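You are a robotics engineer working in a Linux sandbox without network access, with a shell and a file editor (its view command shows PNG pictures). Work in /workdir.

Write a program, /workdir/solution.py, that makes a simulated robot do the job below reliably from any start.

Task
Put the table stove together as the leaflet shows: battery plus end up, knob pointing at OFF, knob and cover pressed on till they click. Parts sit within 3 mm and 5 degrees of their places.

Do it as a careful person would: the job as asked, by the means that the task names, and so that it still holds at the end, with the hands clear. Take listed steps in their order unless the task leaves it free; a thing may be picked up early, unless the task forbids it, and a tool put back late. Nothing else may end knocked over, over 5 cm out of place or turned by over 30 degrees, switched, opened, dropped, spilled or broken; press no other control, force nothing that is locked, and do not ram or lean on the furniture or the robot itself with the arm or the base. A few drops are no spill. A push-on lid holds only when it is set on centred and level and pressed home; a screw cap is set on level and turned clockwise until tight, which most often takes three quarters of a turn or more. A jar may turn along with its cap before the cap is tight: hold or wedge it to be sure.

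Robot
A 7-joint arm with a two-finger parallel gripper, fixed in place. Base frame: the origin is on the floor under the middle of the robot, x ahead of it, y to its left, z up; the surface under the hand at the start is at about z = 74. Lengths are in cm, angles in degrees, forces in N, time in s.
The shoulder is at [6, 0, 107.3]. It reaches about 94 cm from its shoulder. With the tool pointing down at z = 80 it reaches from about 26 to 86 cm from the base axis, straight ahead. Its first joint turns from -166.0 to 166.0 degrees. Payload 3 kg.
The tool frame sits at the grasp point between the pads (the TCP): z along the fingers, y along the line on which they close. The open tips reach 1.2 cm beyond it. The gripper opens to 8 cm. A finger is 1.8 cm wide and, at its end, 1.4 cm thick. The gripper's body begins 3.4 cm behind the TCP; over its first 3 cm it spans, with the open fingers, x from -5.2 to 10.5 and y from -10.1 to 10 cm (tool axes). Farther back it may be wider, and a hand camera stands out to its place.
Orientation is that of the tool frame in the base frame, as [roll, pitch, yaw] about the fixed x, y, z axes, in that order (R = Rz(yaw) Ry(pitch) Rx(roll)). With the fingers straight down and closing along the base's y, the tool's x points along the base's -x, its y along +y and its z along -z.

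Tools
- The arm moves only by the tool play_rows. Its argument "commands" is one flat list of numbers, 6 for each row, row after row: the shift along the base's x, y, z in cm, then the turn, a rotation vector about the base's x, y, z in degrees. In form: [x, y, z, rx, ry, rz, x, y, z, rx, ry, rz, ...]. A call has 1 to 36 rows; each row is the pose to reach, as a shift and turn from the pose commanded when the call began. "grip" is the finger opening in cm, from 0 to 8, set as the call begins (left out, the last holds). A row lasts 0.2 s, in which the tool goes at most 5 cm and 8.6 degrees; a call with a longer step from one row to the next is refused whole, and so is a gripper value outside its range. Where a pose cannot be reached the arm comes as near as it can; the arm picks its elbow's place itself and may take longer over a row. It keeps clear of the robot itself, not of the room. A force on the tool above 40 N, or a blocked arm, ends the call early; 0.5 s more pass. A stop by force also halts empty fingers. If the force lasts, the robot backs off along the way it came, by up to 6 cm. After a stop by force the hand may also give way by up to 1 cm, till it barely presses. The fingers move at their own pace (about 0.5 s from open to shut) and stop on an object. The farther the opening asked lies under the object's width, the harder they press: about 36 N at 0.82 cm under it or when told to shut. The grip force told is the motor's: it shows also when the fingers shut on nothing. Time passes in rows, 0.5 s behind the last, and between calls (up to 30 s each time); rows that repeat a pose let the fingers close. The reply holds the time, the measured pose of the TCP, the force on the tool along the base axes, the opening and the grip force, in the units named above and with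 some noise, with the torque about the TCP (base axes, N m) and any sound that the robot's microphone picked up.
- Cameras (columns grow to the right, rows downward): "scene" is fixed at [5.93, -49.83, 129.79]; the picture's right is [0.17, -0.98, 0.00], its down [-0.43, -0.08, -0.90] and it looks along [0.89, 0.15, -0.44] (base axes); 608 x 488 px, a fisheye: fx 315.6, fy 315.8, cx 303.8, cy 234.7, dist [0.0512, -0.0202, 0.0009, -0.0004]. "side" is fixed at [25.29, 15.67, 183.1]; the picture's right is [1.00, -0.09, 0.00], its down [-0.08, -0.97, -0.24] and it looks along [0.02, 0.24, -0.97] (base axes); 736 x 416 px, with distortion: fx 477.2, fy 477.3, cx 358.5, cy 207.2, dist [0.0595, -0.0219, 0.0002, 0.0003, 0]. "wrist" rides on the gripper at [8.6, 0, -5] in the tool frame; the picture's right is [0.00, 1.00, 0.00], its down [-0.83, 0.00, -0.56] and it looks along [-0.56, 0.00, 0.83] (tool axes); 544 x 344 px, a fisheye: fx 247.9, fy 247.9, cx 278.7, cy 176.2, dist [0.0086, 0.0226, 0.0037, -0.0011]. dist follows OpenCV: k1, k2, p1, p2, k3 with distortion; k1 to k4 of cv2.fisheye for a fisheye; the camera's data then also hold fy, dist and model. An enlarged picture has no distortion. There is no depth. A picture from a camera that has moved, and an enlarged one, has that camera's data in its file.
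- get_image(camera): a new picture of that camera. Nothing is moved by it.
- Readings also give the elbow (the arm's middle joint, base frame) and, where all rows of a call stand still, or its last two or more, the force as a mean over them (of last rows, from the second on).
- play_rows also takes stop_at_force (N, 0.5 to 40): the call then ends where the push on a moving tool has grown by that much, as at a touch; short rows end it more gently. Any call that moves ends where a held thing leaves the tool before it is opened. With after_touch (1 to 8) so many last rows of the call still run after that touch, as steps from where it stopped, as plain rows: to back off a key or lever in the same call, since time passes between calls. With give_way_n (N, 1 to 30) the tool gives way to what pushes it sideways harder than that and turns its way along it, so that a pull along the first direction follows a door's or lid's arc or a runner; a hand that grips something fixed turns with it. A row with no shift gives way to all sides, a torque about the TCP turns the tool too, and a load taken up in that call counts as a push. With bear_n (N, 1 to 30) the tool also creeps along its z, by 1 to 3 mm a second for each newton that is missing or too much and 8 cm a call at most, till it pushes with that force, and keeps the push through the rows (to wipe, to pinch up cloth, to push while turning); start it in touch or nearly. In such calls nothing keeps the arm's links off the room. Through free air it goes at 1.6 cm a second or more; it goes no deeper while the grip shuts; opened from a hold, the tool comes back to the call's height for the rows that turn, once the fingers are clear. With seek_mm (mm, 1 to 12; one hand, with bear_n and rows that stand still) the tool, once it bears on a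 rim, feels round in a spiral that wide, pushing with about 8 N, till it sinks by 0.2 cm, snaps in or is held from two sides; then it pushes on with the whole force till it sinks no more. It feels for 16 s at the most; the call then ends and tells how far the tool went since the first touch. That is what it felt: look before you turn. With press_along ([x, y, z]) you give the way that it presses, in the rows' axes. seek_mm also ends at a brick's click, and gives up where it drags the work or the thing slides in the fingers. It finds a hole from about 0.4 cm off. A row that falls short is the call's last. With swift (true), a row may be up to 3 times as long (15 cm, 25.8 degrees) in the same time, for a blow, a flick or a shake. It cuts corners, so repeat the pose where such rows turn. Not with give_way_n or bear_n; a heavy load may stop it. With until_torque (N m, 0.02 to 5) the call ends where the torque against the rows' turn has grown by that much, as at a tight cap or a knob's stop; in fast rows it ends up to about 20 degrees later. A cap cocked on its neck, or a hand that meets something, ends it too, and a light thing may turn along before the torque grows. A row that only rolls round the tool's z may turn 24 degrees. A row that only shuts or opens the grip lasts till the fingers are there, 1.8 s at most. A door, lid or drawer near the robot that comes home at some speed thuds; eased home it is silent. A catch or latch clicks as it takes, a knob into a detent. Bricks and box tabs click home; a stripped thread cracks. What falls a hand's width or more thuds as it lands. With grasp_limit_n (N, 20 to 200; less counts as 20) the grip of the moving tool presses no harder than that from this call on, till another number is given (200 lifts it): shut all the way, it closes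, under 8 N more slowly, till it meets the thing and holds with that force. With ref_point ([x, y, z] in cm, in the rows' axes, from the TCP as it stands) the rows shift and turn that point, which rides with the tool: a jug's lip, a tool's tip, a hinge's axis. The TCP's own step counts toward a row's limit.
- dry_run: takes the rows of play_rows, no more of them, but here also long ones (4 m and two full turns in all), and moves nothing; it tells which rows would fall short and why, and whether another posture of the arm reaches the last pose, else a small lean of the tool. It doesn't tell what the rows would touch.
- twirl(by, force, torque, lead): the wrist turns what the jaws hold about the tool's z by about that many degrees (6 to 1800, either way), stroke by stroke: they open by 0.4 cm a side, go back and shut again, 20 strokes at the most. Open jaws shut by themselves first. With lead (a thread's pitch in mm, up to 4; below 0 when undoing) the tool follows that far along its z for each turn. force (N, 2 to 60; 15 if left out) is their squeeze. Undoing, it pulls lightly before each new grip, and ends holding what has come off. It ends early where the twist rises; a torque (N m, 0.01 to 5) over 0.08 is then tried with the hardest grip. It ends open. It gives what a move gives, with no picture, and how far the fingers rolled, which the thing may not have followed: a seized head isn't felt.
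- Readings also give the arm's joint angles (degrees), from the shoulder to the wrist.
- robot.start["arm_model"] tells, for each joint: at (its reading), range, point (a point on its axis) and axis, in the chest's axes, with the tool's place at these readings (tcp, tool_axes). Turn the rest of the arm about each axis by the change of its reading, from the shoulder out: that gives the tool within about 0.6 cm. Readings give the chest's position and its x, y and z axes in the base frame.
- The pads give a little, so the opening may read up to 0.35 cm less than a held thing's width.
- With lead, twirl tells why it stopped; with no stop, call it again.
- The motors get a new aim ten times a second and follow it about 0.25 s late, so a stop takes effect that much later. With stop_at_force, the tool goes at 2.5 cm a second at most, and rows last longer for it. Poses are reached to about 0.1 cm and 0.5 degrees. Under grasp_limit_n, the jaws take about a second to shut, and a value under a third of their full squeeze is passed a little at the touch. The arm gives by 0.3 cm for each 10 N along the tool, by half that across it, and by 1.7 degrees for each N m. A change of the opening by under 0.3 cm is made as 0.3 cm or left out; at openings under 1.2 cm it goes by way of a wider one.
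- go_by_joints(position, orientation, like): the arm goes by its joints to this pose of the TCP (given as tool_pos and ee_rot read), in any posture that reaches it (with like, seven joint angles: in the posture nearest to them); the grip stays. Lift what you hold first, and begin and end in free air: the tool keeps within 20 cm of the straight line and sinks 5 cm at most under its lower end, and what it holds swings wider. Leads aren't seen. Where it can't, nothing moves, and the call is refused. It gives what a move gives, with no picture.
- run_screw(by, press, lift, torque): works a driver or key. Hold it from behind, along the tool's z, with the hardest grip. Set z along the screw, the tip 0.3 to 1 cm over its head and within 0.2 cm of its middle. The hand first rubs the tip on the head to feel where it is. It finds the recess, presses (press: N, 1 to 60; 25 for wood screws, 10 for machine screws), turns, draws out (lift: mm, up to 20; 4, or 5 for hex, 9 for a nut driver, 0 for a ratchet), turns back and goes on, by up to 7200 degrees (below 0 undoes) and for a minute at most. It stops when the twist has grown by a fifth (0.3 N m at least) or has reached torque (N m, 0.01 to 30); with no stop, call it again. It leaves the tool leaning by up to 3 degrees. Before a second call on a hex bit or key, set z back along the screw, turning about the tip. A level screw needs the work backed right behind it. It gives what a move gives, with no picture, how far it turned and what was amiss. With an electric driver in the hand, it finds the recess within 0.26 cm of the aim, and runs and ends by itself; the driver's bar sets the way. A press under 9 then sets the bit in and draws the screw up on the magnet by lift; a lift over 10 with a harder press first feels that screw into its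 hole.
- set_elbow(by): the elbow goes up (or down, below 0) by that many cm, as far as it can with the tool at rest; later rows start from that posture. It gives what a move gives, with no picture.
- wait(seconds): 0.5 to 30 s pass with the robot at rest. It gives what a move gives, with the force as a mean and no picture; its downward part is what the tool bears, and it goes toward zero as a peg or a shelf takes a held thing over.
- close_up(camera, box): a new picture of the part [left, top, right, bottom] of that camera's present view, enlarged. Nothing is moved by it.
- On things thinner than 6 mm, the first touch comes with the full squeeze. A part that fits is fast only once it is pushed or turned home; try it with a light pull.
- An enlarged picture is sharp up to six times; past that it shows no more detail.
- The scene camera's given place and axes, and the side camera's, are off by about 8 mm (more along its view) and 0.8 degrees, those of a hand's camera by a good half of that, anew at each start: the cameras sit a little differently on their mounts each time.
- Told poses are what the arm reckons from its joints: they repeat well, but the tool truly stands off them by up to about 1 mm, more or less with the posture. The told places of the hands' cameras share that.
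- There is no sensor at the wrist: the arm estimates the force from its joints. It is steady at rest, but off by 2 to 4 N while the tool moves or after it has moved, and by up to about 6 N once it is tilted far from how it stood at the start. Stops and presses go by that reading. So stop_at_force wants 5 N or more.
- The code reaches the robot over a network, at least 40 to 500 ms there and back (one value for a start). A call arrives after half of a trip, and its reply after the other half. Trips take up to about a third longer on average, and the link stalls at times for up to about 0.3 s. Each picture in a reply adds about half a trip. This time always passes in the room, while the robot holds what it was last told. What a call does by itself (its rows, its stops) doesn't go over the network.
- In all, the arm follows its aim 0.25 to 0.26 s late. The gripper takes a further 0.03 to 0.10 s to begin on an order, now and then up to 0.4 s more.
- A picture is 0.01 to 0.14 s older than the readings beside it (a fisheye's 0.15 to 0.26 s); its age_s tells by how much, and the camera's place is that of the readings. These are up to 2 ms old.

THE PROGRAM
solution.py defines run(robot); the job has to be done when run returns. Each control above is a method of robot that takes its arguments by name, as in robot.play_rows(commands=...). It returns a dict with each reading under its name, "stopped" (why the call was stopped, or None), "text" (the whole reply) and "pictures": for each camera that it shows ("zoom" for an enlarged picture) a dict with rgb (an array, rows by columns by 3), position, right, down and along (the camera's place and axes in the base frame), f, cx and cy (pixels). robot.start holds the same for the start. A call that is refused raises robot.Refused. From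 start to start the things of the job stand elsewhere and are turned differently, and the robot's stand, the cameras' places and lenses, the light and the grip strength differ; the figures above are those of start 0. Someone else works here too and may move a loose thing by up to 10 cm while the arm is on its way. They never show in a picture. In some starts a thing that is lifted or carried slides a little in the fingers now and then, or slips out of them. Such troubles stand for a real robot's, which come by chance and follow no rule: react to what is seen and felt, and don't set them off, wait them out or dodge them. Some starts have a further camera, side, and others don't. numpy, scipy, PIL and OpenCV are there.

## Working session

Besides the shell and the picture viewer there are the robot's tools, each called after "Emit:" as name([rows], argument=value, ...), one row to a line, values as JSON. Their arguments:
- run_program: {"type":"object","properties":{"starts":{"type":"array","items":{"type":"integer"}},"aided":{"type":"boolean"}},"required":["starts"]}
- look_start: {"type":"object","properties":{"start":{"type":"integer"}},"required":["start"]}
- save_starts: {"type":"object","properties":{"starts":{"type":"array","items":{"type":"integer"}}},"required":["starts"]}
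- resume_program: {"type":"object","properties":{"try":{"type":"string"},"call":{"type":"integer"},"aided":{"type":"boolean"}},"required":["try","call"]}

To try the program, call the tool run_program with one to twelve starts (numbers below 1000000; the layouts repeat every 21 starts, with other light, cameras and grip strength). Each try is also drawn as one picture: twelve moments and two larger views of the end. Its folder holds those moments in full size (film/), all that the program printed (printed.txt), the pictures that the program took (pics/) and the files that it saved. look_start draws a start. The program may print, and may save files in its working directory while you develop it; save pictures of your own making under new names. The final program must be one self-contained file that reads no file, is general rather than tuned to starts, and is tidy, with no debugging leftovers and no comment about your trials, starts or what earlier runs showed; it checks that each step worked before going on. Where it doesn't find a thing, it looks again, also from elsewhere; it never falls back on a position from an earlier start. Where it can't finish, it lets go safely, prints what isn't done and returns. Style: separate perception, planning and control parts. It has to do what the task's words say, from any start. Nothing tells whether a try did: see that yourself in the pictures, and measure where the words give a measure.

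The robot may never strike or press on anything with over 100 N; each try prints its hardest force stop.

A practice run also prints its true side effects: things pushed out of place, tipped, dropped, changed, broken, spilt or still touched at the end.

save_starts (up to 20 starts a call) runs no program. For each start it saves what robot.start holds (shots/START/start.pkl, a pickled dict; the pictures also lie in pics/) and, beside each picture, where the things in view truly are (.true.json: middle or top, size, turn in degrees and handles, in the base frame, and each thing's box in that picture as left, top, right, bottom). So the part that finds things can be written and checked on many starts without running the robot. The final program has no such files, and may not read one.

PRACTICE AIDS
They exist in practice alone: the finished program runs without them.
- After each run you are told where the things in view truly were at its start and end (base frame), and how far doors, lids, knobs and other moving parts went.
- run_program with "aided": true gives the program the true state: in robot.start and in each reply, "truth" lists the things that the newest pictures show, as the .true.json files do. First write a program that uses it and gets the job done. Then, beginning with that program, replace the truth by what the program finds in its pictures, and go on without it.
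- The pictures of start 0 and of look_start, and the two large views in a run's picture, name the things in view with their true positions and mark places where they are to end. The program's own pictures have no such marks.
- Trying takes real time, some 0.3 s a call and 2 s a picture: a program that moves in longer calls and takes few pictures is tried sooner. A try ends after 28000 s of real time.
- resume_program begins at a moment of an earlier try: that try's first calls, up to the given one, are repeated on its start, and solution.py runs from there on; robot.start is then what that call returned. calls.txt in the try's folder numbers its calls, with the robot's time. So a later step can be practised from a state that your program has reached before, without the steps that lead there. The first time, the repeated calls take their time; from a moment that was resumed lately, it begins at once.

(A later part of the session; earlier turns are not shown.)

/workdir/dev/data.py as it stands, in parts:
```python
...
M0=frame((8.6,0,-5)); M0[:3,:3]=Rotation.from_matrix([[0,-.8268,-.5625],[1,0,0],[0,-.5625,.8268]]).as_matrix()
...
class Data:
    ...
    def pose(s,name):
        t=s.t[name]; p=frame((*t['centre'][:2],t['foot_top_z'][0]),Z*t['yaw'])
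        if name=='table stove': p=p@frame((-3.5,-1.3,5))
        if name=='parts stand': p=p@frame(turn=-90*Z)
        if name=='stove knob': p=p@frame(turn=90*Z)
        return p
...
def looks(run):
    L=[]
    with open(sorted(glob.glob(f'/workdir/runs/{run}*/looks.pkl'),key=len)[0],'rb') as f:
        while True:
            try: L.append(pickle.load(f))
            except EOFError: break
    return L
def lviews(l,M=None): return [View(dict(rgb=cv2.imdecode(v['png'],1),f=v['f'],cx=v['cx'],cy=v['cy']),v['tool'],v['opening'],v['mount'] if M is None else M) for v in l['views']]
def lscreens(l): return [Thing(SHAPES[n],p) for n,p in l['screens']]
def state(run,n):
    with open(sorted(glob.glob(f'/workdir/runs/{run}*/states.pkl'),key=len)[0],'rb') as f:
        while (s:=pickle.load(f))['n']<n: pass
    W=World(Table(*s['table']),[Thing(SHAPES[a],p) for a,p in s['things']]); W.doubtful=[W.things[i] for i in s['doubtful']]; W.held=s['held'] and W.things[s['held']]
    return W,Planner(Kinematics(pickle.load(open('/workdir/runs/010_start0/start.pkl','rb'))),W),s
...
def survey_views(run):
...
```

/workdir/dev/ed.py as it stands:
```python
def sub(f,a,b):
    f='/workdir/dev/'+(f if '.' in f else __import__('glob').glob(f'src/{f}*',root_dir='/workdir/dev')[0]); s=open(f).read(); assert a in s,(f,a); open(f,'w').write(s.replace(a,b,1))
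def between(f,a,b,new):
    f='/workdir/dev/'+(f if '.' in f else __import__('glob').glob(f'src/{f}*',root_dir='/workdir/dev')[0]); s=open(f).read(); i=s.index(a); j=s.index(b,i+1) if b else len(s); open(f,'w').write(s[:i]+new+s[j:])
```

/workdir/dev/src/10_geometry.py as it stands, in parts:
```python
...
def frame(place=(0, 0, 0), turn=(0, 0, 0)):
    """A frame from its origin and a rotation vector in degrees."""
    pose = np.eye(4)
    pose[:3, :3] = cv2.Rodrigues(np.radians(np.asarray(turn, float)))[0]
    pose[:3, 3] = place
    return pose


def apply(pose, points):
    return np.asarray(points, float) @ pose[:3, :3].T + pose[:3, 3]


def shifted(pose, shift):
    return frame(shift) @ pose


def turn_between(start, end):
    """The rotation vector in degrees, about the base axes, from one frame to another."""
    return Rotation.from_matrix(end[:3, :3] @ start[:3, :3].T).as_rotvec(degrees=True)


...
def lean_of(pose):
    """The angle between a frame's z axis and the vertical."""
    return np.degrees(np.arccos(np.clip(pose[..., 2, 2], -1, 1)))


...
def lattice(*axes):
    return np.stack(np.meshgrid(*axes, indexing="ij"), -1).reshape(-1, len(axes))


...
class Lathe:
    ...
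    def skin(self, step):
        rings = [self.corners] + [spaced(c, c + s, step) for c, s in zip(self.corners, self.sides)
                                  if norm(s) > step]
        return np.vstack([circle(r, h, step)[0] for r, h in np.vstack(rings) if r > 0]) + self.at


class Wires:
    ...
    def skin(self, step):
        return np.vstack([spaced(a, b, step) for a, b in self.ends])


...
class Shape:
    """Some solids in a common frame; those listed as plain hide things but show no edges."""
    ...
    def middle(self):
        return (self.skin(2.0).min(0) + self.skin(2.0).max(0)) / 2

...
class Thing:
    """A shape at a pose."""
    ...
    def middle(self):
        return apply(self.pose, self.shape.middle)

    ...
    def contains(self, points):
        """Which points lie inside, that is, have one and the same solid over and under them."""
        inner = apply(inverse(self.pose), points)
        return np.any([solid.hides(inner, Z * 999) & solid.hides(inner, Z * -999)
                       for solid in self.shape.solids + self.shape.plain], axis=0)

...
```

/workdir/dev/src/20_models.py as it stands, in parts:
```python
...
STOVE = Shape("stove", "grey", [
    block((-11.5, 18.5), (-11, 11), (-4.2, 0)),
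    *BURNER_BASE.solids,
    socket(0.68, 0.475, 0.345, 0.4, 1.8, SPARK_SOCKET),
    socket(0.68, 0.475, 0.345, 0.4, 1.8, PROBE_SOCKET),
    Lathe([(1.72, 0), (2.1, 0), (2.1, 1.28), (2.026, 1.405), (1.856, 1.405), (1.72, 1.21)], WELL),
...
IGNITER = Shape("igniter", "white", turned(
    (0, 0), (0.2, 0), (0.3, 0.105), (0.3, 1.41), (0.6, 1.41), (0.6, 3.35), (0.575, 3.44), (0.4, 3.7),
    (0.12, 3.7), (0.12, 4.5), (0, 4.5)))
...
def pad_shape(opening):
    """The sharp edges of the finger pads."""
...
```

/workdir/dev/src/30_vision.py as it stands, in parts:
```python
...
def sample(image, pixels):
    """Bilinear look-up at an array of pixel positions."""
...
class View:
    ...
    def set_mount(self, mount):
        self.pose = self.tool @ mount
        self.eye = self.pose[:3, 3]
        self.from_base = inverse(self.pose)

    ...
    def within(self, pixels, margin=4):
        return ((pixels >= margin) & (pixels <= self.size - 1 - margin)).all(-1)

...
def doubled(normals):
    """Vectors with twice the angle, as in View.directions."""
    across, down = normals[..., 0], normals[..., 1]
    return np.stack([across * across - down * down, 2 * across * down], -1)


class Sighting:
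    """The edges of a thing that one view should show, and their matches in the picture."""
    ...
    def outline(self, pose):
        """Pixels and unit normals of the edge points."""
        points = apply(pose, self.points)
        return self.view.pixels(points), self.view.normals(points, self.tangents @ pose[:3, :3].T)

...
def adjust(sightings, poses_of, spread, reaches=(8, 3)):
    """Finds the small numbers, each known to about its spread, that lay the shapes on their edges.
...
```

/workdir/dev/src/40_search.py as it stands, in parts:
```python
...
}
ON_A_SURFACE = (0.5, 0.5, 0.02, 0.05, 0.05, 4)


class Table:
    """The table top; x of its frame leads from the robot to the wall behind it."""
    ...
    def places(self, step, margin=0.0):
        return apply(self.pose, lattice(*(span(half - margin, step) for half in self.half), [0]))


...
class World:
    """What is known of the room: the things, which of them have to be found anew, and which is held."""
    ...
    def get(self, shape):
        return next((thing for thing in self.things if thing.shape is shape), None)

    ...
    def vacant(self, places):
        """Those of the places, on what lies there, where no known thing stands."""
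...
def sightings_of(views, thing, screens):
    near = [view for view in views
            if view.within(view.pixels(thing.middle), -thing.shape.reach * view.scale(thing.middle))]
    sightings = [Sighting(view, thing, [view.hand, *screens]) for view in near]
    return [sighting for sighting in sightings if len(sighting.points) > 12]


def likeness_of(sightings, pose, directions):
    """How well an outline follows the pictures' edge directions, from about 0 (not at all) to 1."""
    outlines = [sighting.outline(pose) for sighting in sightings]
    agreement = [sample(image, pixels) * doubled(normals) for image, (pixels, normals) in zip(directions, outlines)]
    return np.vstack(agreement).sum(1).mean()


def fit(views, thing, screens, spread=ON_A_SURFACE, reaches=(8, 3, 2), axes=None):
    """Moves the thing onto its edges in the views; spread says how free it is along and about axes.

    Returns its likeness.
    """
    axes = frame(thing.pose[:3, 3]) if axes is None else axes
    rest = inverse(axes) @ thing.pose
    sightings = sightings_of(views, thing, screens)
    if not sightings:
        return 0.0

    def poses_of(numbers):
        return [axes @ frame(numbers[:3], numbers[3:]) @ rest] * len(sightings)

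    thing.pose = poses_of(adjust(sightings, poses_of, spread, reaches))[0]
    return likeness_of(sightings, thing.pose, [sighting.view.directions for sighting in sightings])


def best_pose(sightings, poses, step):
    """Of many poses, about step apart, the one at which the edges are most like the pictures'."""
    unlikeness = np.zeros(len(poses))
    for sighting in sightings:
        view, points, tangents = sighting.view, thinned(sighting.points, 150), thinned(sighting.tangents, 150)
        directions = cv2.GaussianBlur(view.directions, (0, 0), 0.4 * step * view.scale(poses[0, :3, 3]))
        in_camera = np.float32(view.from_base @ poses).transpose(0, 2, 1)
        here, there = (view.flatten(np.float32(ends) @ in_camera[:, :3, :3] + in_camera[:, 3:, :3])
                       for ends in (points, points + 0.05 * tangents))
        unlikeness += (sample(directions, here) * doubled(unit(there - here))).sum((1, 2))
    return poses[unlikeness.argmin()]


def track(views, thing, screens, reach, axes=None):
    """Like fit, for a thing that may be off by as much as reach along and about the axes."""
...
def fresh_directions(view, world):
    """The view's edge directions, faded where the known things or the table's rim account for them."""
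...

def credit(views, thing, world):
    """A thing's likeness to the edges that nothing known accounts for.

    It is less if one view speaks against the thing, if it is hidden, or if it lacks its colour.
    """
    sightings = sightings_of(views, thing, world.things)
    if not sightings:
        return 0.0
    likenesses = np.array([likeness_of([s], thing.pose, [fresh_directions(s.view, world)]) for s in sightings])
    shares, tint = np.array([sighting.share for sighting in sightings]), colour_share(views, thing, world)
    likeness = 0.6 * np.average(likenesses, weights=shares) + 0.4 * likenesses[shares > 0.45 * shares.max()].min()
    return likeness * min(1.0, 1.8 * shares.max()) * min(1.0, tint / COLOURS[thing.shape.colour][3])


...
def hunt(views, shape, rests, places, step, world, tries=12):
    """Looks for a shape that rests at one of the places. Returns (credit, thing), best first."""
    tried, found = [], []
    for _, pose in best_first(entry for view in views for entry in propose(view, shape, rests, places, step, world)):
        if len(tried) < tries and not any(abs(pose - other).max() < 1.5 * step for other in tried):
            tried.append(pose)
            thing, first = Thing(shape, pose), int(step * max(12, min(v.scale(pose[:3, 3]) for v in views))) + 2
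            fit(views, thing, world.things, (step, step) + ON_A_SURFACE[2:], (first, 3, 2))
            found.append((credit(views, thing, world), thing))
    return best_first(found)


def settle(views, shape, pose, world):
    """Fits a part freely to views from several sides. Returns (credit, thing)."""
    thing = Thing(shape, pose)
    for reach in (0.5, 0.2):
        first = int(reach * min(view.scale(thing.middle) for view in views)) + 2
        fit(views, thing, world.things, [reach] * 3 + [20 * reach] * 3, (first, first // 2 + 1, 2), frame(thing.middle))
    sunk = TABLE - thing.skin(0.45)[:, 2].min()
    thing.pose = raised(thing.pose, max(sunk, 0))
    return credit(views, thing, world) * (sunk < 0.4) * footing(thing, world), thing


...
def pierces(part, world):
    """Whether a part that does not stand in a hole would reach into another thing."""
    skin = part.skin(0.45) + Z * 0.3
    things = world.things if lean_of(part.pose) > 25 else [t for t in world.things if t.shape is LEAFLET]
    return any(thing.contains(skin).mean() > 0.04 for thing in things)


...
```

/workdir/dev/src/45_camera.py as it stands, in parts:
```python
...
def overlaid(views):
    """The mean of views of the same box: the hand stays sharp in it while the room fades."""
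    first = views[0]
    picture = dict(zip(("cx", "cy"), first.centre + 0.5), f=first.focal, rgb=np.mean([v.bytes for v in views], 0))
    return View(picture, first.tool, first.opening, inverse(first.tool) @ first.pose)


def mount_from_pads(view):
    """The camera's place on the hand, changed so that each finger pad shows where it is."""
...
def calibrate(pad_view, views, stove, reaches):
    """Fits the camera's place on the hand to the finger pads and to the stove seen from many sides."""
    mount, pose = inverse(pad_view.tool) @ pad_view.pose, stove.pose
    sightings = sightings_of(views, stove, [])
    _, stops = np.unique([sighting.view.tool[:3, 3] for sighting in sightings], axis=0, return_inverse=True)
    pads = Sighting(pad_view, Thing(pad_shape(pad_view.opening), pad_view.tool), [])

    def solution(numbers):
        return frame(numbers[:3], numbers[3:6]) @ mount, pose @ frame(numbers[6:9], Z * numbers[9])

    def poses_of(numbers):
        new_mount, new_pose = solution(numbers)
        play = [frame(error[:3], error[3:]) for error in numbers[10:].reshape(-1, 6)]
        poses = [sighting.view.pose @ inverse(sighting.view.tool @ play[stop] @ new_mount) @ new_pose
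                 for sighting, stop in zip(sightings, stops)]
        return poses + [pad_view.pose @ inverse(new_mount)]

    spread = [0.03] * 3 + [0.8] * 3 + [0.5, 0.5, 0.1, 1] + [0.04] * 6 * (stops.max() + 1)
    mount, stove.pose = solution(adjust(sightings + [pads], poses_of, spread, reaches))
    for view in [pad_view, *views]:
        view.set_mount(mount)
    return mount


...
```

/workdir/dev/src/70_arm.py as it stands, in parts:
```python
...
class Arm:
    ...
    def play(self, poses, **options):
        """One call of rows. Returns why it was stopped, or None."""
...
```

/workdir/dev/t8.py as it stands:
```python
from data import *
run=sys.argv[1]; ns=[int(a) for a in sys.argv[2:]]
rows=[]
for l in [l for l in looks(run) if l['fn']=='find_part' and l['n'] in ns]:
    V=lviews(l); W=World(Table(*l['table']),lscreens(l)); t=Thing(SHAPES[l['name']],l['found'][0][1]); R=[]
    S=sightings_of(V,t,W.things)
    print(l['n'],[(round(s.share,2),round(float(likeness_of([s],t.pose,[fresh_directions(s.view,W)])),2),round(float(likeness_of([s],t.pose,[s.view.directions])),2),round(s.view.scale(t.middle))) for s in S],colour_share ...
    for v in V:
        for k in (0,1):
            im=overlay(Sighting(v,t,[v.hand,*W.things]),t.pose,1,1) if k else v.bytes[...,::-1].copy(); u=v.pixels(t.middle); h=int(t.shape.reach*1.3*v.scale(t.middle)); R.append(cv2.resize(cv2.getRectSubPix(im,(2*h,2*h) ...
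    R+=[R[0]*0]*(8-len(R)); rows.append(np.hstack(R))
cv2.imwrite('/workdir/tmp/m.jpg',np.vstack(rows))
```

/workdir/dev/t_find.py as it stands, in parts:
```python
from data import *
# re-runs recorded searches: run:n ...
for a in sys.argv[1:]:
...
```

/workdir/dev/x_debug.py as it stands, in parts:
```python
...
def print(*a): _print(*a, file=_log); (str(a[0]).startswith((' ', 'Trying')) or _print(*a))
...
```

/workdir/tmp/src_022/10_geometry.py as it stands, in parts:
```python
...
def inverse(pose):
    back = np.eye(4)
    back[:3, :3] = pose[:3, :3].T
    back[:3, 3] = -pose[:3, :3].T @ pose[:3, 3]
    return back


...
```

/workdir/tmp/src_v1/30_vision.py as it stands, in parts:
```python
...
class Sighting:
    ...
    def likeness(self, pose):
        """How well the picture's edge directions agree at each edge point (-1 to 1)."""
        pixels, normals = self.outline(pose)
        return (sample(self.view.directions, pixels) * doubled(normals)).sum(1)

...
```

View /workdir/tmp/m.jpg

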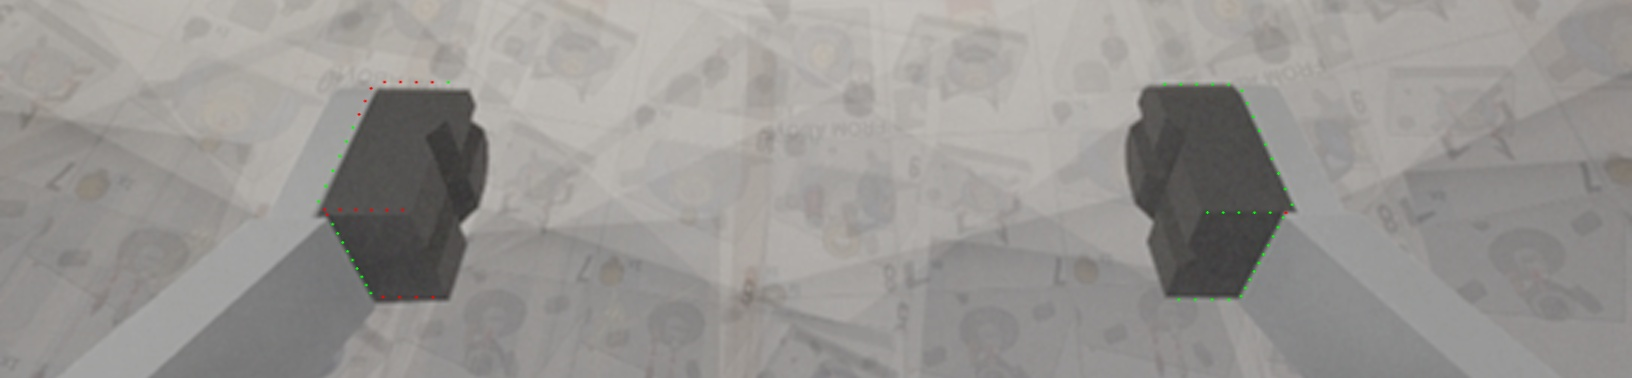

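```bash
cd /workdir/dev; cat > t11.py <<'E'
from data import *
np.set_printoptions(precision=2,suppress=True,linewidth=200)
def rep(tag,pv,V,stove):
    M=inverse(pv.tool)@pv.pose; D=M@inverse(M0); o=[]
    for pad in pad_shape(pv.opening).solids:
        s=Sighting(pv,Thing(Shape('pad','black',[pad]),pv.tool),[]); o.append(likeness_of([s],pv.tool,[pv.directions]))
    print(tag,D[:3,3],turn_between(np.eye(4),D),'pads',np.array(o),'stove',round(fit(V,replace(stove),[]),3))
for run in sys.argv[1:]:
    wide,sharp,l=survey_views(run); M=l['views'][0]['mount']; stove=Thing(STOVE,l['after']); pv=overlaid(wide); V=wide+sharp; M1=inverse(pv.tool)@pv.pose
    for v in [pv,*V]: v.set_mount(M)
    rep(run+' recorded',pv,V,stove)
    if len(sys.argv)>2: continue
    for v in [pv,*V]: v.set_mount(M1)
    for _ in range(2):
        m=mount_from_pads(pv)
        for v in [pv,*V]: v.set_mount(m)
        rep('pads',pv,V,stove)
    for reaches in ((14,8),(4,2),(4,2),(4,2)):
        calibrate(pv,V,stove,reaches); rep(reaches,pv,V,stove)
E
python t11.py 037_start59; python t11.py $(cd ../runs; ls -d 03[457]_start*)
```

```text
037_start59 recorded [ 0.95  0.09 -0.63] [ 0.18 -0.18 -0.02] pads [0.86 0.69] stove 0.768
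pads [ 1.08  0.07 -0.71] [-0.53  0.03  0.31] pads [0.57 0.82] stove 0.545
pads [ 1.    0.07 -0.64] [-0.3   0.04  0.17] pads [0.88 0.88] stove 0.624
(14, 8) [ 0.99  0.08 -0.62] [ 0.13 -0.46 -0.09] pads [0.77 0.83] stove 0.793
(4, 2) [ 0.92  0.09 -0.62] [ 0.13 -0.32 -0.13] pads [0.86 0.59] stove 0.79
(4, 2) [ 0.89  0.1  -0.61] [ 0.13 -0.27 -0.14] pads [0.86 0.42] stove 0.792
(4, 2) [ 0.86  0.1  -0.61] [ 0.14 -0.24 -0.15] pads [0.85 0.35] stove 0.793
034_start42 recorded [ 0.36  0.04 -0.34] [0.11 0.07 0.1 ] pads [0.87 0.88] stove 0.827
034_start45 recorded [0.34 0.42 0.47] [-0.15  0.03  0.66] pads [0.91 0.94] stove 0.843
034_start47 recorded [-0.29 -0.18  0.47] [ 0.43  0.39 -0.36] pads [0.84 0.89] stove 0.784
034_start60 recorded [-0.43 -0.1   0.39] [0.27 0.01 0.07] pads [0.9  0.91] stove 0.84
034_start61 recorded [ 0.21 -0.16  0.11] [ 0.04  0.04 -0.  ] pads [-0.04 -0.09] stove 0.024
034_start62 recorded [ 0.01 -0.24  0.07] [ 0.02 -0.03  0.09] pads [-0.05  0.01] stove 0.007
035_start43 recorded [-0.15 -0.03 -0.23] [0.24 0.15 0.51] pads [0.91 0.91] stove 0.742
035_start44 recorded [0.44 0.71 0.14] [ 0.07 -0.48  0.07] pads [0.88 0.91] stove 0.842
035_start46 recorded [-0.21  0.18  0.85] [-0.43 -0.31 -0.07] pads [0.86 0.86] stove 0.794
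035_start48 recorded [-0.41 -0.19  0.52] [-0.09 -0.32  0.16] pads [0.89 0.93] stove 0.783
035_start49 recorded [-0.14 -0.01 -0.01] [-0.01  0.06  0.21] pads [0.91 0.91] stove 0.807
035_start50 recorded [0.65 0.1  0.19] [ 0.29 -0.52  0.47] pads [0.91 0.92] stove 0.859
035_start51 recorded [0.08 0.22 0.86] [ 0.18 -0.39  0.42] pads [0.89 0.9 ] stove 0.83
037_start52 recorded [ 0.68  0.23 -0.87] [-0.29  0.53  0.29] pads [0.88 0.88] stove 0.772
037_start53 recorded [ 0.02  0.18 -0.08] [-0.37  0.14 -0.17] pads [0.91 0.91] stove 0.725
037_start54 recorded [0.15 0.13 0.11] [ 0.03 -0.08 -0.03] pads [-0.01 -0.08] stove 0.123
037_start55 recorded [-0.5   0.16  0.75] [ 0.11 -0.08 -0.18] pads [0.88 0.92] stove 0.757
037_start56 recorded [0.13 0.19 0.09] [-0.01 -0.01 -0.03] pads [0.15 0.09] stove 0.089
037_start57 recorded [0.31 0.04 0.09] [ 0.16 -0.33 -0.25] pads [0.52 0.45] stove 0.827
037_start59 recorded [ 0.95  0.09 -0.63] [ 0.18 -0.18 -0.02] pads [0.86 0.69] stove 0.768
```

```bash
cd /workdir/dev; cat ed.py; python - <<'E'
from ed import *
sub('45','''        play = [frame(error[:3], error[3:]) for error in numbers[10:].reshape(-1, 6)]
''','''        play = [frame(error[:3], error[3:]) for error in numbers[10:16] + numbers[16:].reshape(-1, 6)]
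''')
sub('45','''        return poses + [pad_view.pose @ inverse(new_mount)]
''','''        return poses + [pad_view.pose @ inverse(new_mount)] * len(pads)
''')
sub('45','''    pads = Sighting(pad_view, Thing(pad_shape(pad_view.opening), pad_view.tool), [])
''','''    pads = [Sighting(pad_view, Thing(pad_shape(pad_view.opening), pad_view.tool), [])] * 4
''')
sub('45','''[0.5, 0.5, 0.1, 1] + [0.04] * 6 * (stops.max() + 1)''','''[0.5, 0.5, 0.1, 1] + [0.06] * 6 + [0.03] * 6 * (stops.max() + 1)''')
sub('45','sightings + [pads], poses_of','sightings + pads, poses_of')
E
cat >> t11.py <<'E'
    M=inverse(pv.tool)@pv.pose
    for l in [l for l in looks(run) if l['fn']=='find_part' and l['n'] in (123,137,154,167) and run.endswith('59')]:
        W=World(Table(*l['table']),lscreens(l)); tr=[t for t in l['truth'] if t['name'].endswith(l['name'])][0]
        for v in lviews(l,M):
            t=Thing(SHAPES[l['name']],frame((*tr['centre'][:2],74)))
            r=track([v],t,W.things,(.5,.5,.01,.1,.1,.01)); e=t.pose[:3,3]-(*tr['centre'][:2],74)
            print(l['n'],round(r,2),e,e@v.pose[:3,:3],'eye',v.eye-t.middle)
    for MM in (None,M):
      o=[]
      for l in looks(run):
        if l.get('who')!='fit_base' or len(l['views'])<2 or norm(l['views'][0]['tool']-l['views'][1]['tool'])<.1 or len(o)>6: continue
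        V=lviews(l,MM); S=lscreens(l); c=l['args'][1][:3,3]; E=[];R=[]
        for v in V:
            t=Thing(SHAPES[l['name']],l['before']); R.append(track([v],t,S,*l['args'])); E.append(apply(t.pose@inverse(l['before']),c)-c)
        o.append(f"{norm((E[0]-E[1])[:2]):.2f}")
      print(*o)
E
sed -i 's/((14,8),(4,2),(4,2),(4,2))/((14,8),(4,2))/' t11.py
for r in 037_start59 037_start52 035_start48; do python t11.py $r; done > /tmp/a.txt & for r in 034_start45 035_start43 034_start42; do python t11.py $r; done; wait; cat /tmp/a.txt
```

```text
def sub(f,a,b):
    f='/workdir/dev/'+(f if '.' in f else __import__('glob').glob(f'src/{f}*',root_dir='/workdir/dev')[0]); s=open(f).read(); assert a in s,(f,a); open(f,'w').write(s.replace(a,b,1))
def between(f,a,b,new):
    f='/workdir/dev/'+(f if '.' in f else __import__('glob').glob(f'src/{f}*',root_dir='/workdir/dev')[0]); s=open(f).read(); i=s.index(a); j=s.index(b,i+1) if b else len(s); open(f,'w').write(s[:i]+new+s[j:])
034_start45 recorded [0.34 0.42 0.47] [-0.15  0.03  0.66] pads [0.91 0.94] stove 0.843
pads [0.37 0.39 0.45] [-0.56  0.17  0.16] pads [0.93 0.93] stove 0.821
pads [0.37 0.39 0.45] [-0.56  0.17  0.16] pads [0.93 0.93] stove 0.821
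(14, 8) [0.36 0.4  0.47] [-0.26  0.15  0.34] pads [0.91 0.94] stove 0.846
(4, 2) [0.34 0.41 0.48] [-0.24  0.19  0.51] pads [0.91 0.93] stove 0.841
0.07 0.03 0.08 0.07 0.09 0.03
0.02 0.06 0.01 0.02 0.01 0.05
035_start43 recorded [-0.15 -0.03 -0.23] [0.24 0.15 0.51] pads [0.91 0.91] stove 0.742
pads [-0.12 -0.04 -0.27] [-0.02 -0.13 -0.08] pads [0.92 0.86] stove 0.726
pads [-0.12 -0.04 -0.27] [-0.02 -0.13 -0.08] pads [0.92 0.86] stove 0.726
(14, 8) [-0.13 -0.04 -0.25] [0.17 0.04 0.29] pads [0.92 0.92] stove 0.74
(4, 2) [-0.15 -0.03 -0.23] [0.21 0.08 0.38] pads [0.91 0.91] stove 0.743
0.09 0.10 0.06 0.06 0.02 0.04 0.02
0.11 0.12 0.05 0.04 0.04 0.07 0.05
034_start42 recorded [ 0.36  0.04 -0.34] [0.11 0.07 0.1 ] pads [0.87 0.88] stove 0.827
pads [ 0.44  0.05 -0.39] [ 0.22 -0.04 -0.19] pads [0.83 0.87] stove 0.806
pads [ 0.37  0.04 -0.32] [-0.   -0.03 -0.05] pads [0.85 0.85] stove 0.81
(14, 8) [ 0.36  0.04 -0.34] [0.14 0.31 0.07] pads [0.87 0.89] stove 0.841
(4, 2) [ 0.37  0.04 -0.34] [0.11 0.25 0.04] pads [0.87 0.89] stove 0.842
0.10 0.08 0.02 0.04 0.04 0.03 0.03
0.05 0.20 0.09 0.07 0.09 0.11 0.08
037_start59 recorded [ 0.95  0.09 -0.63] [ 0.18 -0.18 -0.02] pads [0.86 0.69] stove 0.768
pads [ 1.08  0.07 -0.71] [-0.53  0.03  0.31] pads [0.57 0.82] stove 0.545
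pads [ 1.    0.07 -0.64] [-0.3   0.04  0.17] pads [0.88 0.88] stove 0.624
(14, 8) [ 0.99  0.08 -0.62] [ 0.1  -0.38 -0.05] pads [0.78 0.85] stove 0.787
(4, 2) [ 0.97  0.08 -0.62] [ 0.01 -0.21  0.09] pads [0.86 0.86] stove 0.752
123 0.52 [ 0.14 -0.07  0.  ] [-0.13  0.08  0.04] eye [-19.01   5.43  26.37]
123 0.5 [0.11 0.11 0.  ] [-0.14  0.07  0.03] eye [-4.41 -1.29 26.43]
137 0.6 [ 0.16 -0.07  0.  ] [-0.1   0.13  0.06] eye [-7.17 -1.3  16.09]
137 0.53 [0.12 0.03 0.  ] [-0.12  0.02  0.01] eye [ 0.06 -7.17 16.17]
137 0.5 [ 0.06 -0.15  0.  ] [0.06 0.14 0.06] eye [-0.13  7.33 16.01]
137 0.64 [ 0.04 -0.24 -0.  ] [-0.22 -0.05 -0.08] eye [-12.66  -7.6    8.94]
154 0.45 [ 0.14 -0.05  0.  ] [-0.06  0.12  0.06] eye [-5.95 -4.81 25.25]
154 0.41 [0.14 0.08 0.  ] [-0.14  0.08  0.04] eye [  5.72 -15.89  25.2 ]
167 0.65 [ 0.14 -0.07  0.  ] [-0.1   0.11  0.05] eye [-7.   -1.34 16.03]
167 0.45 [ 0.05 -0.15  0.  ] [0.05 0.14 0.06] eye [-0.    7.48 15.98]
167 0.59 [ 0.06 -0.    0.  ] [-0.05 -0.02 -0.01] eye [ 2.62 -6.66 16.08]
167 0.57 [-0.16 -0.42 -0.  ] [-0.28 -0.18 -0.31] eye [-12.55  -7.38   9.  ]


037_start52 recorded [ 0.68  0.23 -0.87] [-0.29  0.53  0.29] pads [0.88 0.88] stove 0.772
pads [ 0.77  0.21 -0.97] [-0.5  -0.01  0.26] pads [0.65 0.59] stove 0.728
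pads [ 0.67  0.24 -0.85] [-0.5   0.    0.25] pads [0.88 0.83] stove 0.715
(14, 8) [ 0.66  0.23 -0.85] [-0.2   0.47  0.11] pads [0.86 0.87] stove 0.783
(4, 2) [ 0.65  0.23 -0.85] [-0.25  0.54  0.12] pads [0.87 0.87] stove 0.778
0.08 0.24 0.05 0.03 0.07 0.08 0.05
0.09 0.22 0.07 0.01 0.07 0.08 0.06
035_start48 recorded [-0.41 -0.19  0.52] [-0.09 -0.32  0.16] pads [0.89 0.93] stove 0.783
pads [-0.43 -0.19  0.55] [0.01 0.06 0.17] pads [0.66 0.89] stove 0.711
pads [-0.36 -0.2   0.49] [-0.22  0.06  0.3 ] pads [0.89 0.9 ] stove 0.697
(14, 8) [-0.39 -0.19  0.51] [-0.17 -0.37  0.18] pads [0.9  0.91] stove 0.784
(4, 2) [-0.41 -0.19  0.52] [-0.11 -0.34  0.21] pads [0.89 0.91] stove 0.785
0.17 0.04 0.04 0.05 0.02 0.03 0.04
0.17 0.05 0.03 0.04 0.01 0.03 0.04
```

```bash
cd /workdir/dev; cat t_hunt.py all.sh; python - <<'E'
from ed import *
sub('45','numbers[10:16] + numbers[16:].reshape(-1, 6)','numbers[10:].reshape(-1, 6)')
sub('45','''[0.06] * 6 + [0.03] * 6 * (stops.max() + 1)''','''[0.04] * 6 * (stops.max() + 1)''')
E
(for r in 037_start59 034_start45; do python t11.py $r | grep -v eye; done > /tmp/a.txt &) ; for r in 035_start43 034_start42; do python t11.py $r; done; sleep 5; cat /tmp/a.txt; ./all.sh t_hunt.py | tee /tmp/hunt_before.txt
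```

```text
from data import *
import data
I=np.eye(4)
for i in map(int,sys.argv[1:]):
    D=Data(i); W=World(); wide=D.views('wide'); fine=D.views('near','far'); W.table=find_table(wide,np.array([6.,0,0])); o=f'{i:2d} '; t0=time.time()
    def rep(n,F,t):
        global o
        P=D.pose(n); good=[f for f in F if norm((f[1].pose-P)[:3,3])<(1 if n=='leaflet' else 1.)]; bad=[f for f in F if norm((f[1].pose-P)[:3,3])>1.5]
        ok=good and F[0] is good[0]
        o+=f"{'' if ok else '!!'}{n.split()[-1][:3]} {good[0][0]*100 if good else 0:.0f}/{bad[0][0]*100 if bad else 0:.0f} "+(f"({time.time()-t:.0f}s) " if time.time()-t>2 else '')
        if not ok or (bad and bad[0][0]>good[0][0]-.1):
            for f in bad[:1]+[(0,Thing(KINDS[n],P))]:
                S=sorted(sightings_of(fine,f[1],W.things),key=lambda s:-s.share)[:1]
                for sg in S:
                    im=overlay(sg,f[1].pose,2,1); u=(sg.view.pixels(f[1].middle)*2).astype(int).clip(90,998); cv2.imwrite(f'/workdir/tmp/fp/{i}{n[:3]}{int(f[0]>0)}.png',im[u[1]-90:u[1]+90,u[0]-90:u[0]+90])
        W.things.append(F[0][1] if ok else Thing(KINDS[n],P))
    t=time.time(); F=hunt(wide,BURNER_BASE,[I],W.table.places(.3,9)+Z*PLATE,.3,W)
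    v=max(wide,key=lambda v:-norm(v.pixels(F[0][1].middle)-v.centre)); th=Thing(STOVE,next(sweep(v,STOVE,spun(STOVE,I,.7),F[0][1].pose[None,:3,3],.5,v.directions,np.ones((544,544),'f')))[1]); rep('table stove',[(fit(wide,th,[]),th)]+F[1:],t)
    t=time.time(); rep('parts stand',hunt(wide,STAND,spun(STAND,I,.6),W.table.places(.6,6),.6,W),t)
    W.things+=[Thing(FIN,W.get(STAND).pose@h) for h in HOLDERS]
    t=time.time(); rep('leaflet',hunt(wide,LEAFLET,spun(LEAFLET,I,1.2,bearing(W.table.pose[:3,0])-90,40),W.table.places(1.,8),1.,W),t)
    for n in('drip pan','flame ring','battery','centre cap','battery cover','stove knob','burner head','flame probe','igniter'):
        k=KINDS[n]; t=time.time(); P=W.vacant(W.table.places(.2)); P=P[P[:,2]<77]
        rep(n,hunt(fine+(wide if k is PAN else []),k,spun(k,I,.4) if k is KNOB else [I],P,.2,W),t)
    print(o,f'{time.time()-t0:.0f}s',flush=True)
#!/bin/bash
cd /workdir/dev; export OMP_NUM_THREADS=1 OPENBLAS_NUM_THREADS=1; rm -f /workdir/tmp/fp/*
python $1 $(seq 0 2 20) > /tmp/o1 2>&1 & python $1 $(seq 1 2 20) > /tmp/o2 2>&1; wait; sort -n /tmp/o1 /tmp/o2
035_start43 recorded [-0.15 -0.03 -0.23] [0.24 0.15 0.51] pads [0.91 0.91] stove 0.742
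pads [-0.12 -0.04 -0.27] [-0.02 -0.13 -0.08] pads [0.92 0.86] stove 0.726
pads [-0.12 -0.04 -0.27] [-0.02 -0.13 -0.08] pads [0.92 0.86] stove 0.726
(14, 8) [-0.13 -0.04 -0.25] [0.18 0.03 0.29] pads [0.92 0.92] stove 0.74
(4, 2) [-0.15 -0.03 -0.23] [0.2  0.06 0.36] pads [0.91 0.91] stove 0.743
0.09 0.10 0.06 0.06 0.02 0.04 0.02
0.12 0.13 0.04 0.05 0.05 0.08 0.06
034_start42 recorded [ 0.36  0.04 -0.34] [0.11 0.07 0.1 ] pads [0.87 0.88] stove 0.827
pads [ 0.44  0.05 -0.39] [ 0.22 -0.04 -0.19] pads [0.83 0.87] stove 0.806
pads [ 0.37  0.04 -0.32] [-0.   -0.03 -0.05] pads [0.85 0.85] stove 0.81
(14, 8) [ 0.37  0.04 -0.34] [0.14 0.34 0.06] pads [0.87 0.89] stove 0.841
(4, 2) [ 0.37  0.04 -0.34] [0.13 0.3  0.02] pads [0.87 0.89] stove 0.841
0.10 0.08 0.02 0.04 0.04 0.03 0.03
0.06 0.23 0.11 0.10 0.11 0.13 0.10
037_start59 recorded [ 0.95  0.09 -0.63] [ 0.18 -0.18 -0.02] pads [0.86 0.69] stove 0.768
pads [ 1.08  0.07 -0.71] [-0.53  0.03  0.31] pads [0.57 0.82] stove 0.545
pads [ 1.    0.07 -0.64] [-0.3   0.04  0.17] pads [0.88 0.88] stove 0.624
(14, 8) [ 0.98  0.08 -0.62] [ 0.11 -0.45 -0.09] pads [0.77 0.84] stove 0.793
(4, 2) [ 0.94  0.09 -0.62] [ 0.11 -0.34 -0.11] pads [0.85 0.7 ] stove 0.789


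034_start45 recorded [0.34 0.42 0.47] [-0.15  0.03  0.66] pads [0.91 0.94] stove 0.843
pads [0.37 0.39 0.45] [-0.56  0.17  0.16] pads [0.93 0.93] stove 0.821
pads [0.37 0.39 0.45] [-0.56  0.17  0.16] pads [0.93 0.93] stove 0.821
(14, 8) [0.36 0.4  0.47] [-0.24  0.11  0.32] pads [0.9  0.94] stove 0.848
(4, 2) [0.34 0.41 0.48] [-0.19  0.14  0.42] pads [0.9  0.92] stove 0.848
0.07 0.03 0.08 0.07 0.09 0.03
0.02 0.03 0.03 0.03 0.03 0.02
 0 sto 83/2 sta 64/22 (7s) lea 74/51 (4s) pan 90/54 (4s) rin 84/0 bat 84/30 cap 92/15 cov 95/21 kno 83/19 (9s) hea 80/14 (2s) pro 71/21 ign 45/13 (2s)  37s
 1 sto 68/3 sta 65/19 (7s) lea 53/29 (4s) pan 83/43 (3s) rin 81/15 bat 80/17 cap 84/13 cov 77/19 (2s) kno 70/12 (8s) hea 79/22 (3s) pro 71/7 ign 63/25 (2s)  36s
 2 sto 80/17 sta 65/26 (5s) lea 72/52 (4s) pan 87/47 (3s) rin 87/22 bat 85/30 cap 82/18 cov 90/21 kno 80/21 (8s) hea 80/14 (2s) pro 70/23 ign 35/19 (2s)  33s
 3 sto 81/16 sta 66/25 (6s) lea 71/51 (4s) pan 89/37 (3s) rin 89/10 bat 84/10 cap 82/22 cov 91/21 kno 78/21 (8s) hea 83/13 (2s) pro 60/9 ign 63/14 (3s)  34s
 4 sto 73/0 sta 53/27 (6s) lea 55/42 (4s) pan 82/44 (4s) rin 74/0 bat 79/12 cap 76/16 cov 84/22 kno 76/19 (8s) hea 69/15 (2s) pro 66/17 ign 26/11 (2s)  33s
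 5 sto 76/22 sta 62/19 (6s) lea 65/47 (4s) pan 86/11 (3s) rin 83/7 bat 67/6 cap 69/10 cov 76/38 kno 80/23 (8s) hea 81/18 (2s) pro 63/21 ign 40/31 (2s)  33s
 6 sto 76/16 sta 62/23 (6s) lea 68/39 (4s) pan 87/42 (3s) rin 82/4 bat 83/12 cap 77/18 cov 88/40 kno 74/29 (9s) hea 79/23 (2s) pro 71/17 ign 35/20 (2s)  35s
 7 sto 81/13 sta 59/25 (6s) lea 69/46 (4s) pan 87/34 (4s) rin 83/18 bat 68/2 cap 82/23 cov 78/36 kno 79/34 (8s) hea 75/14 (2s) pro 59/6 ign 34/13 (2s)  34s
 8 sto 82/21 sta 64/34 (5s) lea 71/43 (4s) pan 91/47 (4s) rin 87/27 bat 81/9 cap 92/24 cov 91/52 kno 79/43 (8s) hea 80/13 (2s) pro 69/22 ign 52/15 (2s)  33s
 9 sto 81/14 sta 62/14 (4s) lea 66/46 (4s) pan 84/41 (3s) rin 86/3 bat 83/13 cap 88/17 cov 89/20 kno 80/27 (9s) hea 75/17 (2s) pro 47/23 ign 38/21 (2s)  32s
10 sto 80/2 sta 61/12 (5s) lea 72/47 (3s) pan 88/14 (3s) rin 90/16 bat 81/11 cap 65/18 cov 89/31 kno 87/25 (7s) hea 78/14 (2s) pro 59/25 ign 41/26 (2s)  31s
11 sto 74/12 sta 61/19 (6s) lea 63/46 (4s) pan 85/5 (2s) rin 87/0 bat 76/8 cap 75/9 cov 88/47 kno 78/39 (7s) hea 74/15 (2s) pro 59/6 ign 42/16 (2s)  31s
12 sto 77/0 sta 59/19 (6s) lea 65/42 (4s) pan 88/12 (4s) rin 83/12 bat 85/5 cap 80/11 cov 88/50 kno 80/46 (5s) hea 78/15 pro 65/7 ign 46/27 (2s)  29s
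13 sto 72/3 sta 58/11 (5s) lea 66/42 (4s) pan 83/44 (3s) rin 89/7 bat 84/14 cap 79/15 cov 86/41 kno 74/26 (7s) hea 74/16 (2s) pro 55/20 ign 39/20 (2s)  30s
14 sto 78/18 sta 62/19 (5s) lea 66/45 (4s) pan 90/44 (3s) rin 82/21 bat 72/-2 cap 78/22 cov 85/51 kno 85/45 (7s) hea 74/22 pro 69/4 ign 57/10 (2s)  30s
15 sto 80/16 sta 64/18 (6s) lea 66/45 (3s) pan 89/50 (3s) rin 80/5 bat 73/0 cap 84/28 cov 93/51 kno 83/43 (8s) hea 77/29 (2s) pro 60/18 ign 49/28 (2s)  31s
16 sto 79/20 sta 63/18 (5s) lea 68/49 (3s) pan 90/12 (3s) rin 87/7 bat 83/8 cap 89/16 cov 77/25 kno 78/22 (6s) hea 81/16 pro 61/22 ign 40/24 (2s)  28s
17 sto 77/13 sta 58/23 (5s) lea 65/35 (4s) pan 83/32 (4s) rin 88/21 bat 79/11 cap 90/17 cov 87/30 kno 80/14 (7s) hea 74/18 (2s) pro 54/12 ign 29/26 (2s)  31s
18 sto 82/17 sta 64/24 (4s) lea 70/47 (4s) pan 88/54 (3s) rin 86/0 bat 83/18 cap 87/11 cov 90/20 kno 87/21 (6s) hea 77/15 (2s) pro 66/10 ign 59/23 (2s)  27s
19 sto 77/16 sta 64/29 (5s) lea 66/45 (3s) pan 82/48 (3s) rin 80/0 bat 77/23 cap 71/24 cov 82/50 kno 83/40 (7s) hea 55/22 pro 68/21 ign 56/21 (2s)  29s
20 sto 81/19 sta 65/21 (6s) lea 72/55 (4s) pan 89/14 (3s) rin 87/22 bat 71/5 cap 86/17 cov 90/32 kno 79/28 (7s) hea 75/15 (2s) pro 68/6 ign 41/14 (2s)  30s
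```

```bash
cd /workdir/dev; python - <<'E'
from ed import *
between('40','def fit(views','def best_pose','''def fit(views, thing, screens, spread=ON_A_SURFACE, reaches=(8, 3, 2), axes=None, play=1e-4):
    """Moves the thing onto its edges in the views; spread says how free it is along and about axes.

    Each view may be off by about play. Returns the thing's likeness.
    """
    axes = frame(thing.pose[:3, 3]) if axes is None else axes
    rest = inverse(axes) @ thing.pose
    sightings = sightings_of(views, thing, screens)
    if not sightings:
        return 0.0

    def pose_of(numbers):
        return axes @ frame(numbers[:3], numbers[3:6]) @ rest

    def poses_of(numbers):
        pose, errors = pose_of(numbers), numbers[6:].reshape(-1, 2)
        return [shifted(pose, sighting.view.pose[:3, :2] @ error) for sighting, error in zip(sightings, errors)]

    thing.pose = pose_of(adjust(sightings, poses_of, [*spread, *[play] * 2 * len(sightings)], reaches))
    return likeness_of(sightings, thing.pose)


''')
between('40','def likeness_of','def fit(views','''def likeness_of(sightings, pose):
    """How well an outline follows the pictures' edge directions, from about 0 (not at all) to 1."""
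    outlines = [(sighting.view, *sighting.outline(pose)) for sighting in sightings]
    agreement = [sample(view.directions, pixels) * doubled(normals) for view, pixels, normals in outlines]
    return np.vstack(agreement).sum(1).mean()


''')
sub('40','''def credit(views, thing, world):
    """A thing's likeness to the edges that nothing known accounts for.

    It is less if one view speaks against the thing, if it is hidden, or if it lacks its colour.
    """
''','''def fresh_likeness(sighting, thing, world):
    """A thing's likeness to the edges that nothing known accounts for, in a view that may be slightly off."""
    pixels, normals = sighting.outline(thing.pose)
    scale = sighting.view.scale(thing.middle)
    errors = lattice(*[np.arange(-7, 8) * max(0.5 * VIEW_PLAY, 1 / scale)] * 2)
    errors = errors[norm(errors, axis=1) < 4 * VIEW_PLAY]
    shown = sample(fresh_directions(sighting.view, world), pixels + errors[:, None] * scale)
    return ((shown * doubled(normals)).sum(2).mean(1) * (1 - (norm(errors, axis=1) / (8 * VIEW_PLAY)) ** 2)).max()


def credit(views, thing, world):
    """Its fresh likeness, less if one view speaks against the thing, if it is hidden, or if it lacks its colour."""
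''')
sub('40','''np.array([likeness_of([s], thing.pose, [fresh_directions(s.view, world)]) for s in sightings])''','''np.array([fresh_likeness(sighting, thing, world) for sighting in sightings])''')
sub('40','''ON_A_SURFACE = (0.5, 0.5, 0.02, 0.05, 0.05, 4)
''','''ON_A_SURFACE = (0.5, 0.5, 0.02, 0.05, 0.05, 4)
VIEW_PLAY = 0.06  # cm by which views from different postures of the arm disagree
''')
sub('40','ON_A_SURFACE[2:], (first, 3, 2))','ON_A_SURFACE[2:], (first, 3, 2), play=VIEW_PLAY / 2)')
sub('40','''        fit(views, thing, world.things, [reach] * 3 + [20 * reach] * 3, (first, first // 2 + 1, 2), frame(thing.middle))
''','''        spread, reaches = np.repeat([reach, 20 * reach], 3), (first, first // 2 + 1, 2)
        fit(views, thing, world.things, spread, reaches, frame(thing.middle), VIEW_PLAY / 2)
''')
sub('t11.py','likeness_of([s],pv.tool,[pv.directions])','likeness_of([s],pv.tool)')
sub('t8.py','round(float(likeness_of([s],t.pose,[fresh_directions(s.view,W)])),2),round(float(likeness_of([s],t.pose,[s.view.directions])),2)','round(float(fresh_likeness(s,t,W)),2)')
E
python t_find.py 037_start59:59,65,82,91,123,129,137,154,160,167; ./all.sh t_hunt.py | sed 's/([0-9]*s) //g'
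```

```text
037_start59 | 59 0.33!>0.41!/0.41 10s | 65 0.15!>0.17!/0.17 4s | 82 0.35!>0.41!/0.41 6s | 91 0.15!>0.17!/0.17 3s | 123 0.28>0.40/0.15 10s | 129 0.38>0.56/0.06 3s | 137 0.12>0.43/0.06 6s | 154 0.38>0.40/0.16 6s | 160 0.38>0.47/0.05 4s | 167 0.13>0.42/0.06 6s
 0 sto 83/2 sta 64/22 lea 74/51 pan 90/54 rin 86/0 bat 84/34 cap 92/16 cov 95/23 kno 83/21 hea 80/16 pro 71/22 ign 45/15  32s
 1 sto 68/3 sta 65/19 lea 53/29 pan 83/43 rin 81/17 bat 80/22 cap 84/20 cov 77/21 kno 70/13 hea 79/22 pro 71/18 ign 62/27  32s
 2 sto 80/17 sta 65/26 lea 72/52 pan 87/47 rin 87/23 bat 85/33 cap 82/23 cov 90/21 kno 80/22 hea 82/14 pro 70/25 ign 35/19  31s
 3 sto 81/15 sta 66/25 lea 71/51 pan 89/37 rin 89/11 bat 84/11 cap 82/23 cov 91/22 kno 78/22 hea 83/13 pro 61/12 ign 63/16  33s
 4 sto 73/0 sta 53/28 lea 55/42 pan 82/44 rin 75/0 bat 79/14 cap 78/17 cov 84/22 kno 76/19 hea 69/15 pro 65/19 ign 27/12  33s
 5 sto 76/22 sta 63/19 lea 65/47 pan 86/11 rin 83/7 bat 67/9 cap 74/13 cov 76/40 kno 81/24 hea 81/19 pro 65/27 ign 41/31  33s
 6 sto 76/17 sta 62/23 lea 68/39 pan 87/42 rin 82/4 bat 83/19 cap 77/23 cov 88/42 kno 76/30 hea 79/25 pro 71/20 ign 40/25  37s
 7 sto 81/13 sta 59/25 lea 69/46 pan 87/34 rin 84/19 bat 71/6 cap 82/23 cov 82/36 kno 79/36 hea 75/15 pro 63/10 ign 37/16  36s
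 8 sto 82/21 sta 64/34 lea 71/43 pan 91/47 rin 87/29 bat 81/12 cap 91/32 cov 91/54 kno 82/43 hea 80/13 pro 69/23 ign 54/16  33s
 9 sto 81/14 sta 62/14 lea 66/46 pan 85/42 rin 86/4 bat 83/16 cap 88/18 cov 89/22 kno 80/27 hea 75/18 pro 47/24 ign 38/21  30s
10 sto 80/2 sta 60/13 lea 71/47 pan 88/15 rin 90/18 bat 81/15 cap 69/20 cov 89/34 kno 87/25 hea 78/18 pro 59/25 ign 44/26  33s
11 sto 74/12 sta 61/19 lea 63/46 pan 85/6 rin 88/0 bat 77/11 cap 75/12 cov 88/47 kno 78/39 hea 74/18 pro 59/8 ign 42/18  32s
12 sto 77/0 sta 59/19 lea 65/42 pan 88/12 rin 83/16 bat 85/10 cap 83/11 cov 88/50 kno 80/46 hea 78/16 pro 65/13 ign 46/27  31s
13 sto 72/4 sta 58/12 lea 66/43 pan 83/44 rin 89/8 bat 84/18 cap 79/16 cov 86/41 kno 74/26 hea 74/16 pro 55/23 ign 40/17  33s
14 sto 78/18 sta 62/19 lea 66/45 pan 90/44 rin 82/22 bat 74/2 cap 78/25 cov 85/51 kno 85/45 hea 74/22 pro 69/5 ign 57/11  30s
15 sto 80/16 sta 64/18 lea 66/45 pan 89/50 rin 80/5 bat 74/0 cap 84/29 cov 93/51 kno 83/44 hea 77/29 pro 60/19 ign 49/28  32s
16 sto 79/20 sta 63/18 lea 68/49 pan 90/13 rin 87/9 bat 83/12 cap 89/19 cov 77/26 kno 79/22 hea 82/17 pro 61/26 ign 47/24  28s
17 sto 77/13 sta 58/23 lea 65/35 pan 83/32 rin 88/23 bat 79/11 cap 90/19 cov 87/32 kno 81/15 hea 74/18 pro 54/13 ign 31/26  32s
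18 sto 82/17 sta 64/24 lea 70/47 pan 88/54 rin 86/0 bat 84/21 cap 87/13 cov 89/21 kno 86/24 hea 77/15 pro 66/12 ign 59/26  27s
19 sto 77/16 sta 64/30 lea 66/45 pan 85/48 rin 85/0 bat 77/24 cap 71/26 cov 82/50 kno 83/40 hea 74/23 pro 68/22 ign 56/24  30s
20 sto 81/19 sta 65/21 lea 72/55 pan 89/14 rin 87/24 bat 73/7 cap 87/20 cov 90/34 kno 84/28 hea 75/15 pro 73/7 ign 42/16  33s
```

```bash
cd /workdir/dev; python - <<'E'
from ed import *
between('40','def pierces','def find_part','''def pierces(part, world):
    """Whether a part would reach into another thing; of one that may stand in a hole only the core counts."""
    points = part.skin(0.45) + Z * 0.3
    if lean_of(part.pose) < 25:
        points = part.middle[None][part.contains(part.middle[None])]
    return any(thing.contains(points).sum() > 0.04 * len(points) for thing in world.things)


''')
E
grep -n "def contains" -A12 src/10*.py; cat > t12.py <<'E'
from data import *
for run in sys.argv[1:]:
    wide,sharp,l=survey_views(run); M=l['views'][0]['mount']
    for v in wide+sharp: v.set_mount(M)
    W,P,s=state(run,0); ig=W.get(IGNITER); W.things.remove(ig); W.doubtful=[]
    F=hunt(sharp,IGNITER,[np.eye(4)],W.vacant(W.table.places(.2)),.2,W)
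    print([(round(float(w),2),t.middle.round(1)) for w,t in F[:5]])
    t=Thing(IGNITER,frame((56.8,10.45,74))); R=[]
    for v in sharp:
        if v.within(v.pixels(t.middle)):
            u=v.pixels(t.middle); R.append(cv2.resize(cv2.getRectSubPix(v.bytes[...,::-1].copy(),(150,150),tuple(map(float,u))),(450,450),interpolation=cv2.INTER_CUBIC))
    cv2.imwrite('/workdir/tmp/m.jpg',np.hstack(R))
E
python t12.py 037_start59
```

```text
283:    def contains(self, points):
284-        """Which points lie inside, that is, have one and the same solid over and under them."""
285-        inner = apply(inverse(self.pose), points)
286-        return np.any([solid.hides(inner, Z * 999) & solid.hides(inner, Z * -999)
287-                       for solid in self.shape.solids + self.shape.plain], axis=0)
288-
289-    def hides(self, points, eye):
290-        hidden = norm(np.cross(unit(points - eye), self.middle - eye), axis=1) < 1.1 * self.shape.reach
291-        if hidden.any():
292-            back = inverse(self.pose)
293-            hidden[hidden] = self.shape.hides(apply(back, points[hidden]), apply(back, eye))
294-        return hidden
295-
[(0.29, array([90. , 56.6, 76.2])), (0.28, array([56.7, 10.6, 76.3])), (0.23, array([68. , 41. , 76.3])), (0.21, array([86.5, -4.9, 76.3])), (0.18, array([85.4, 53.4, 76.2]))]
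```

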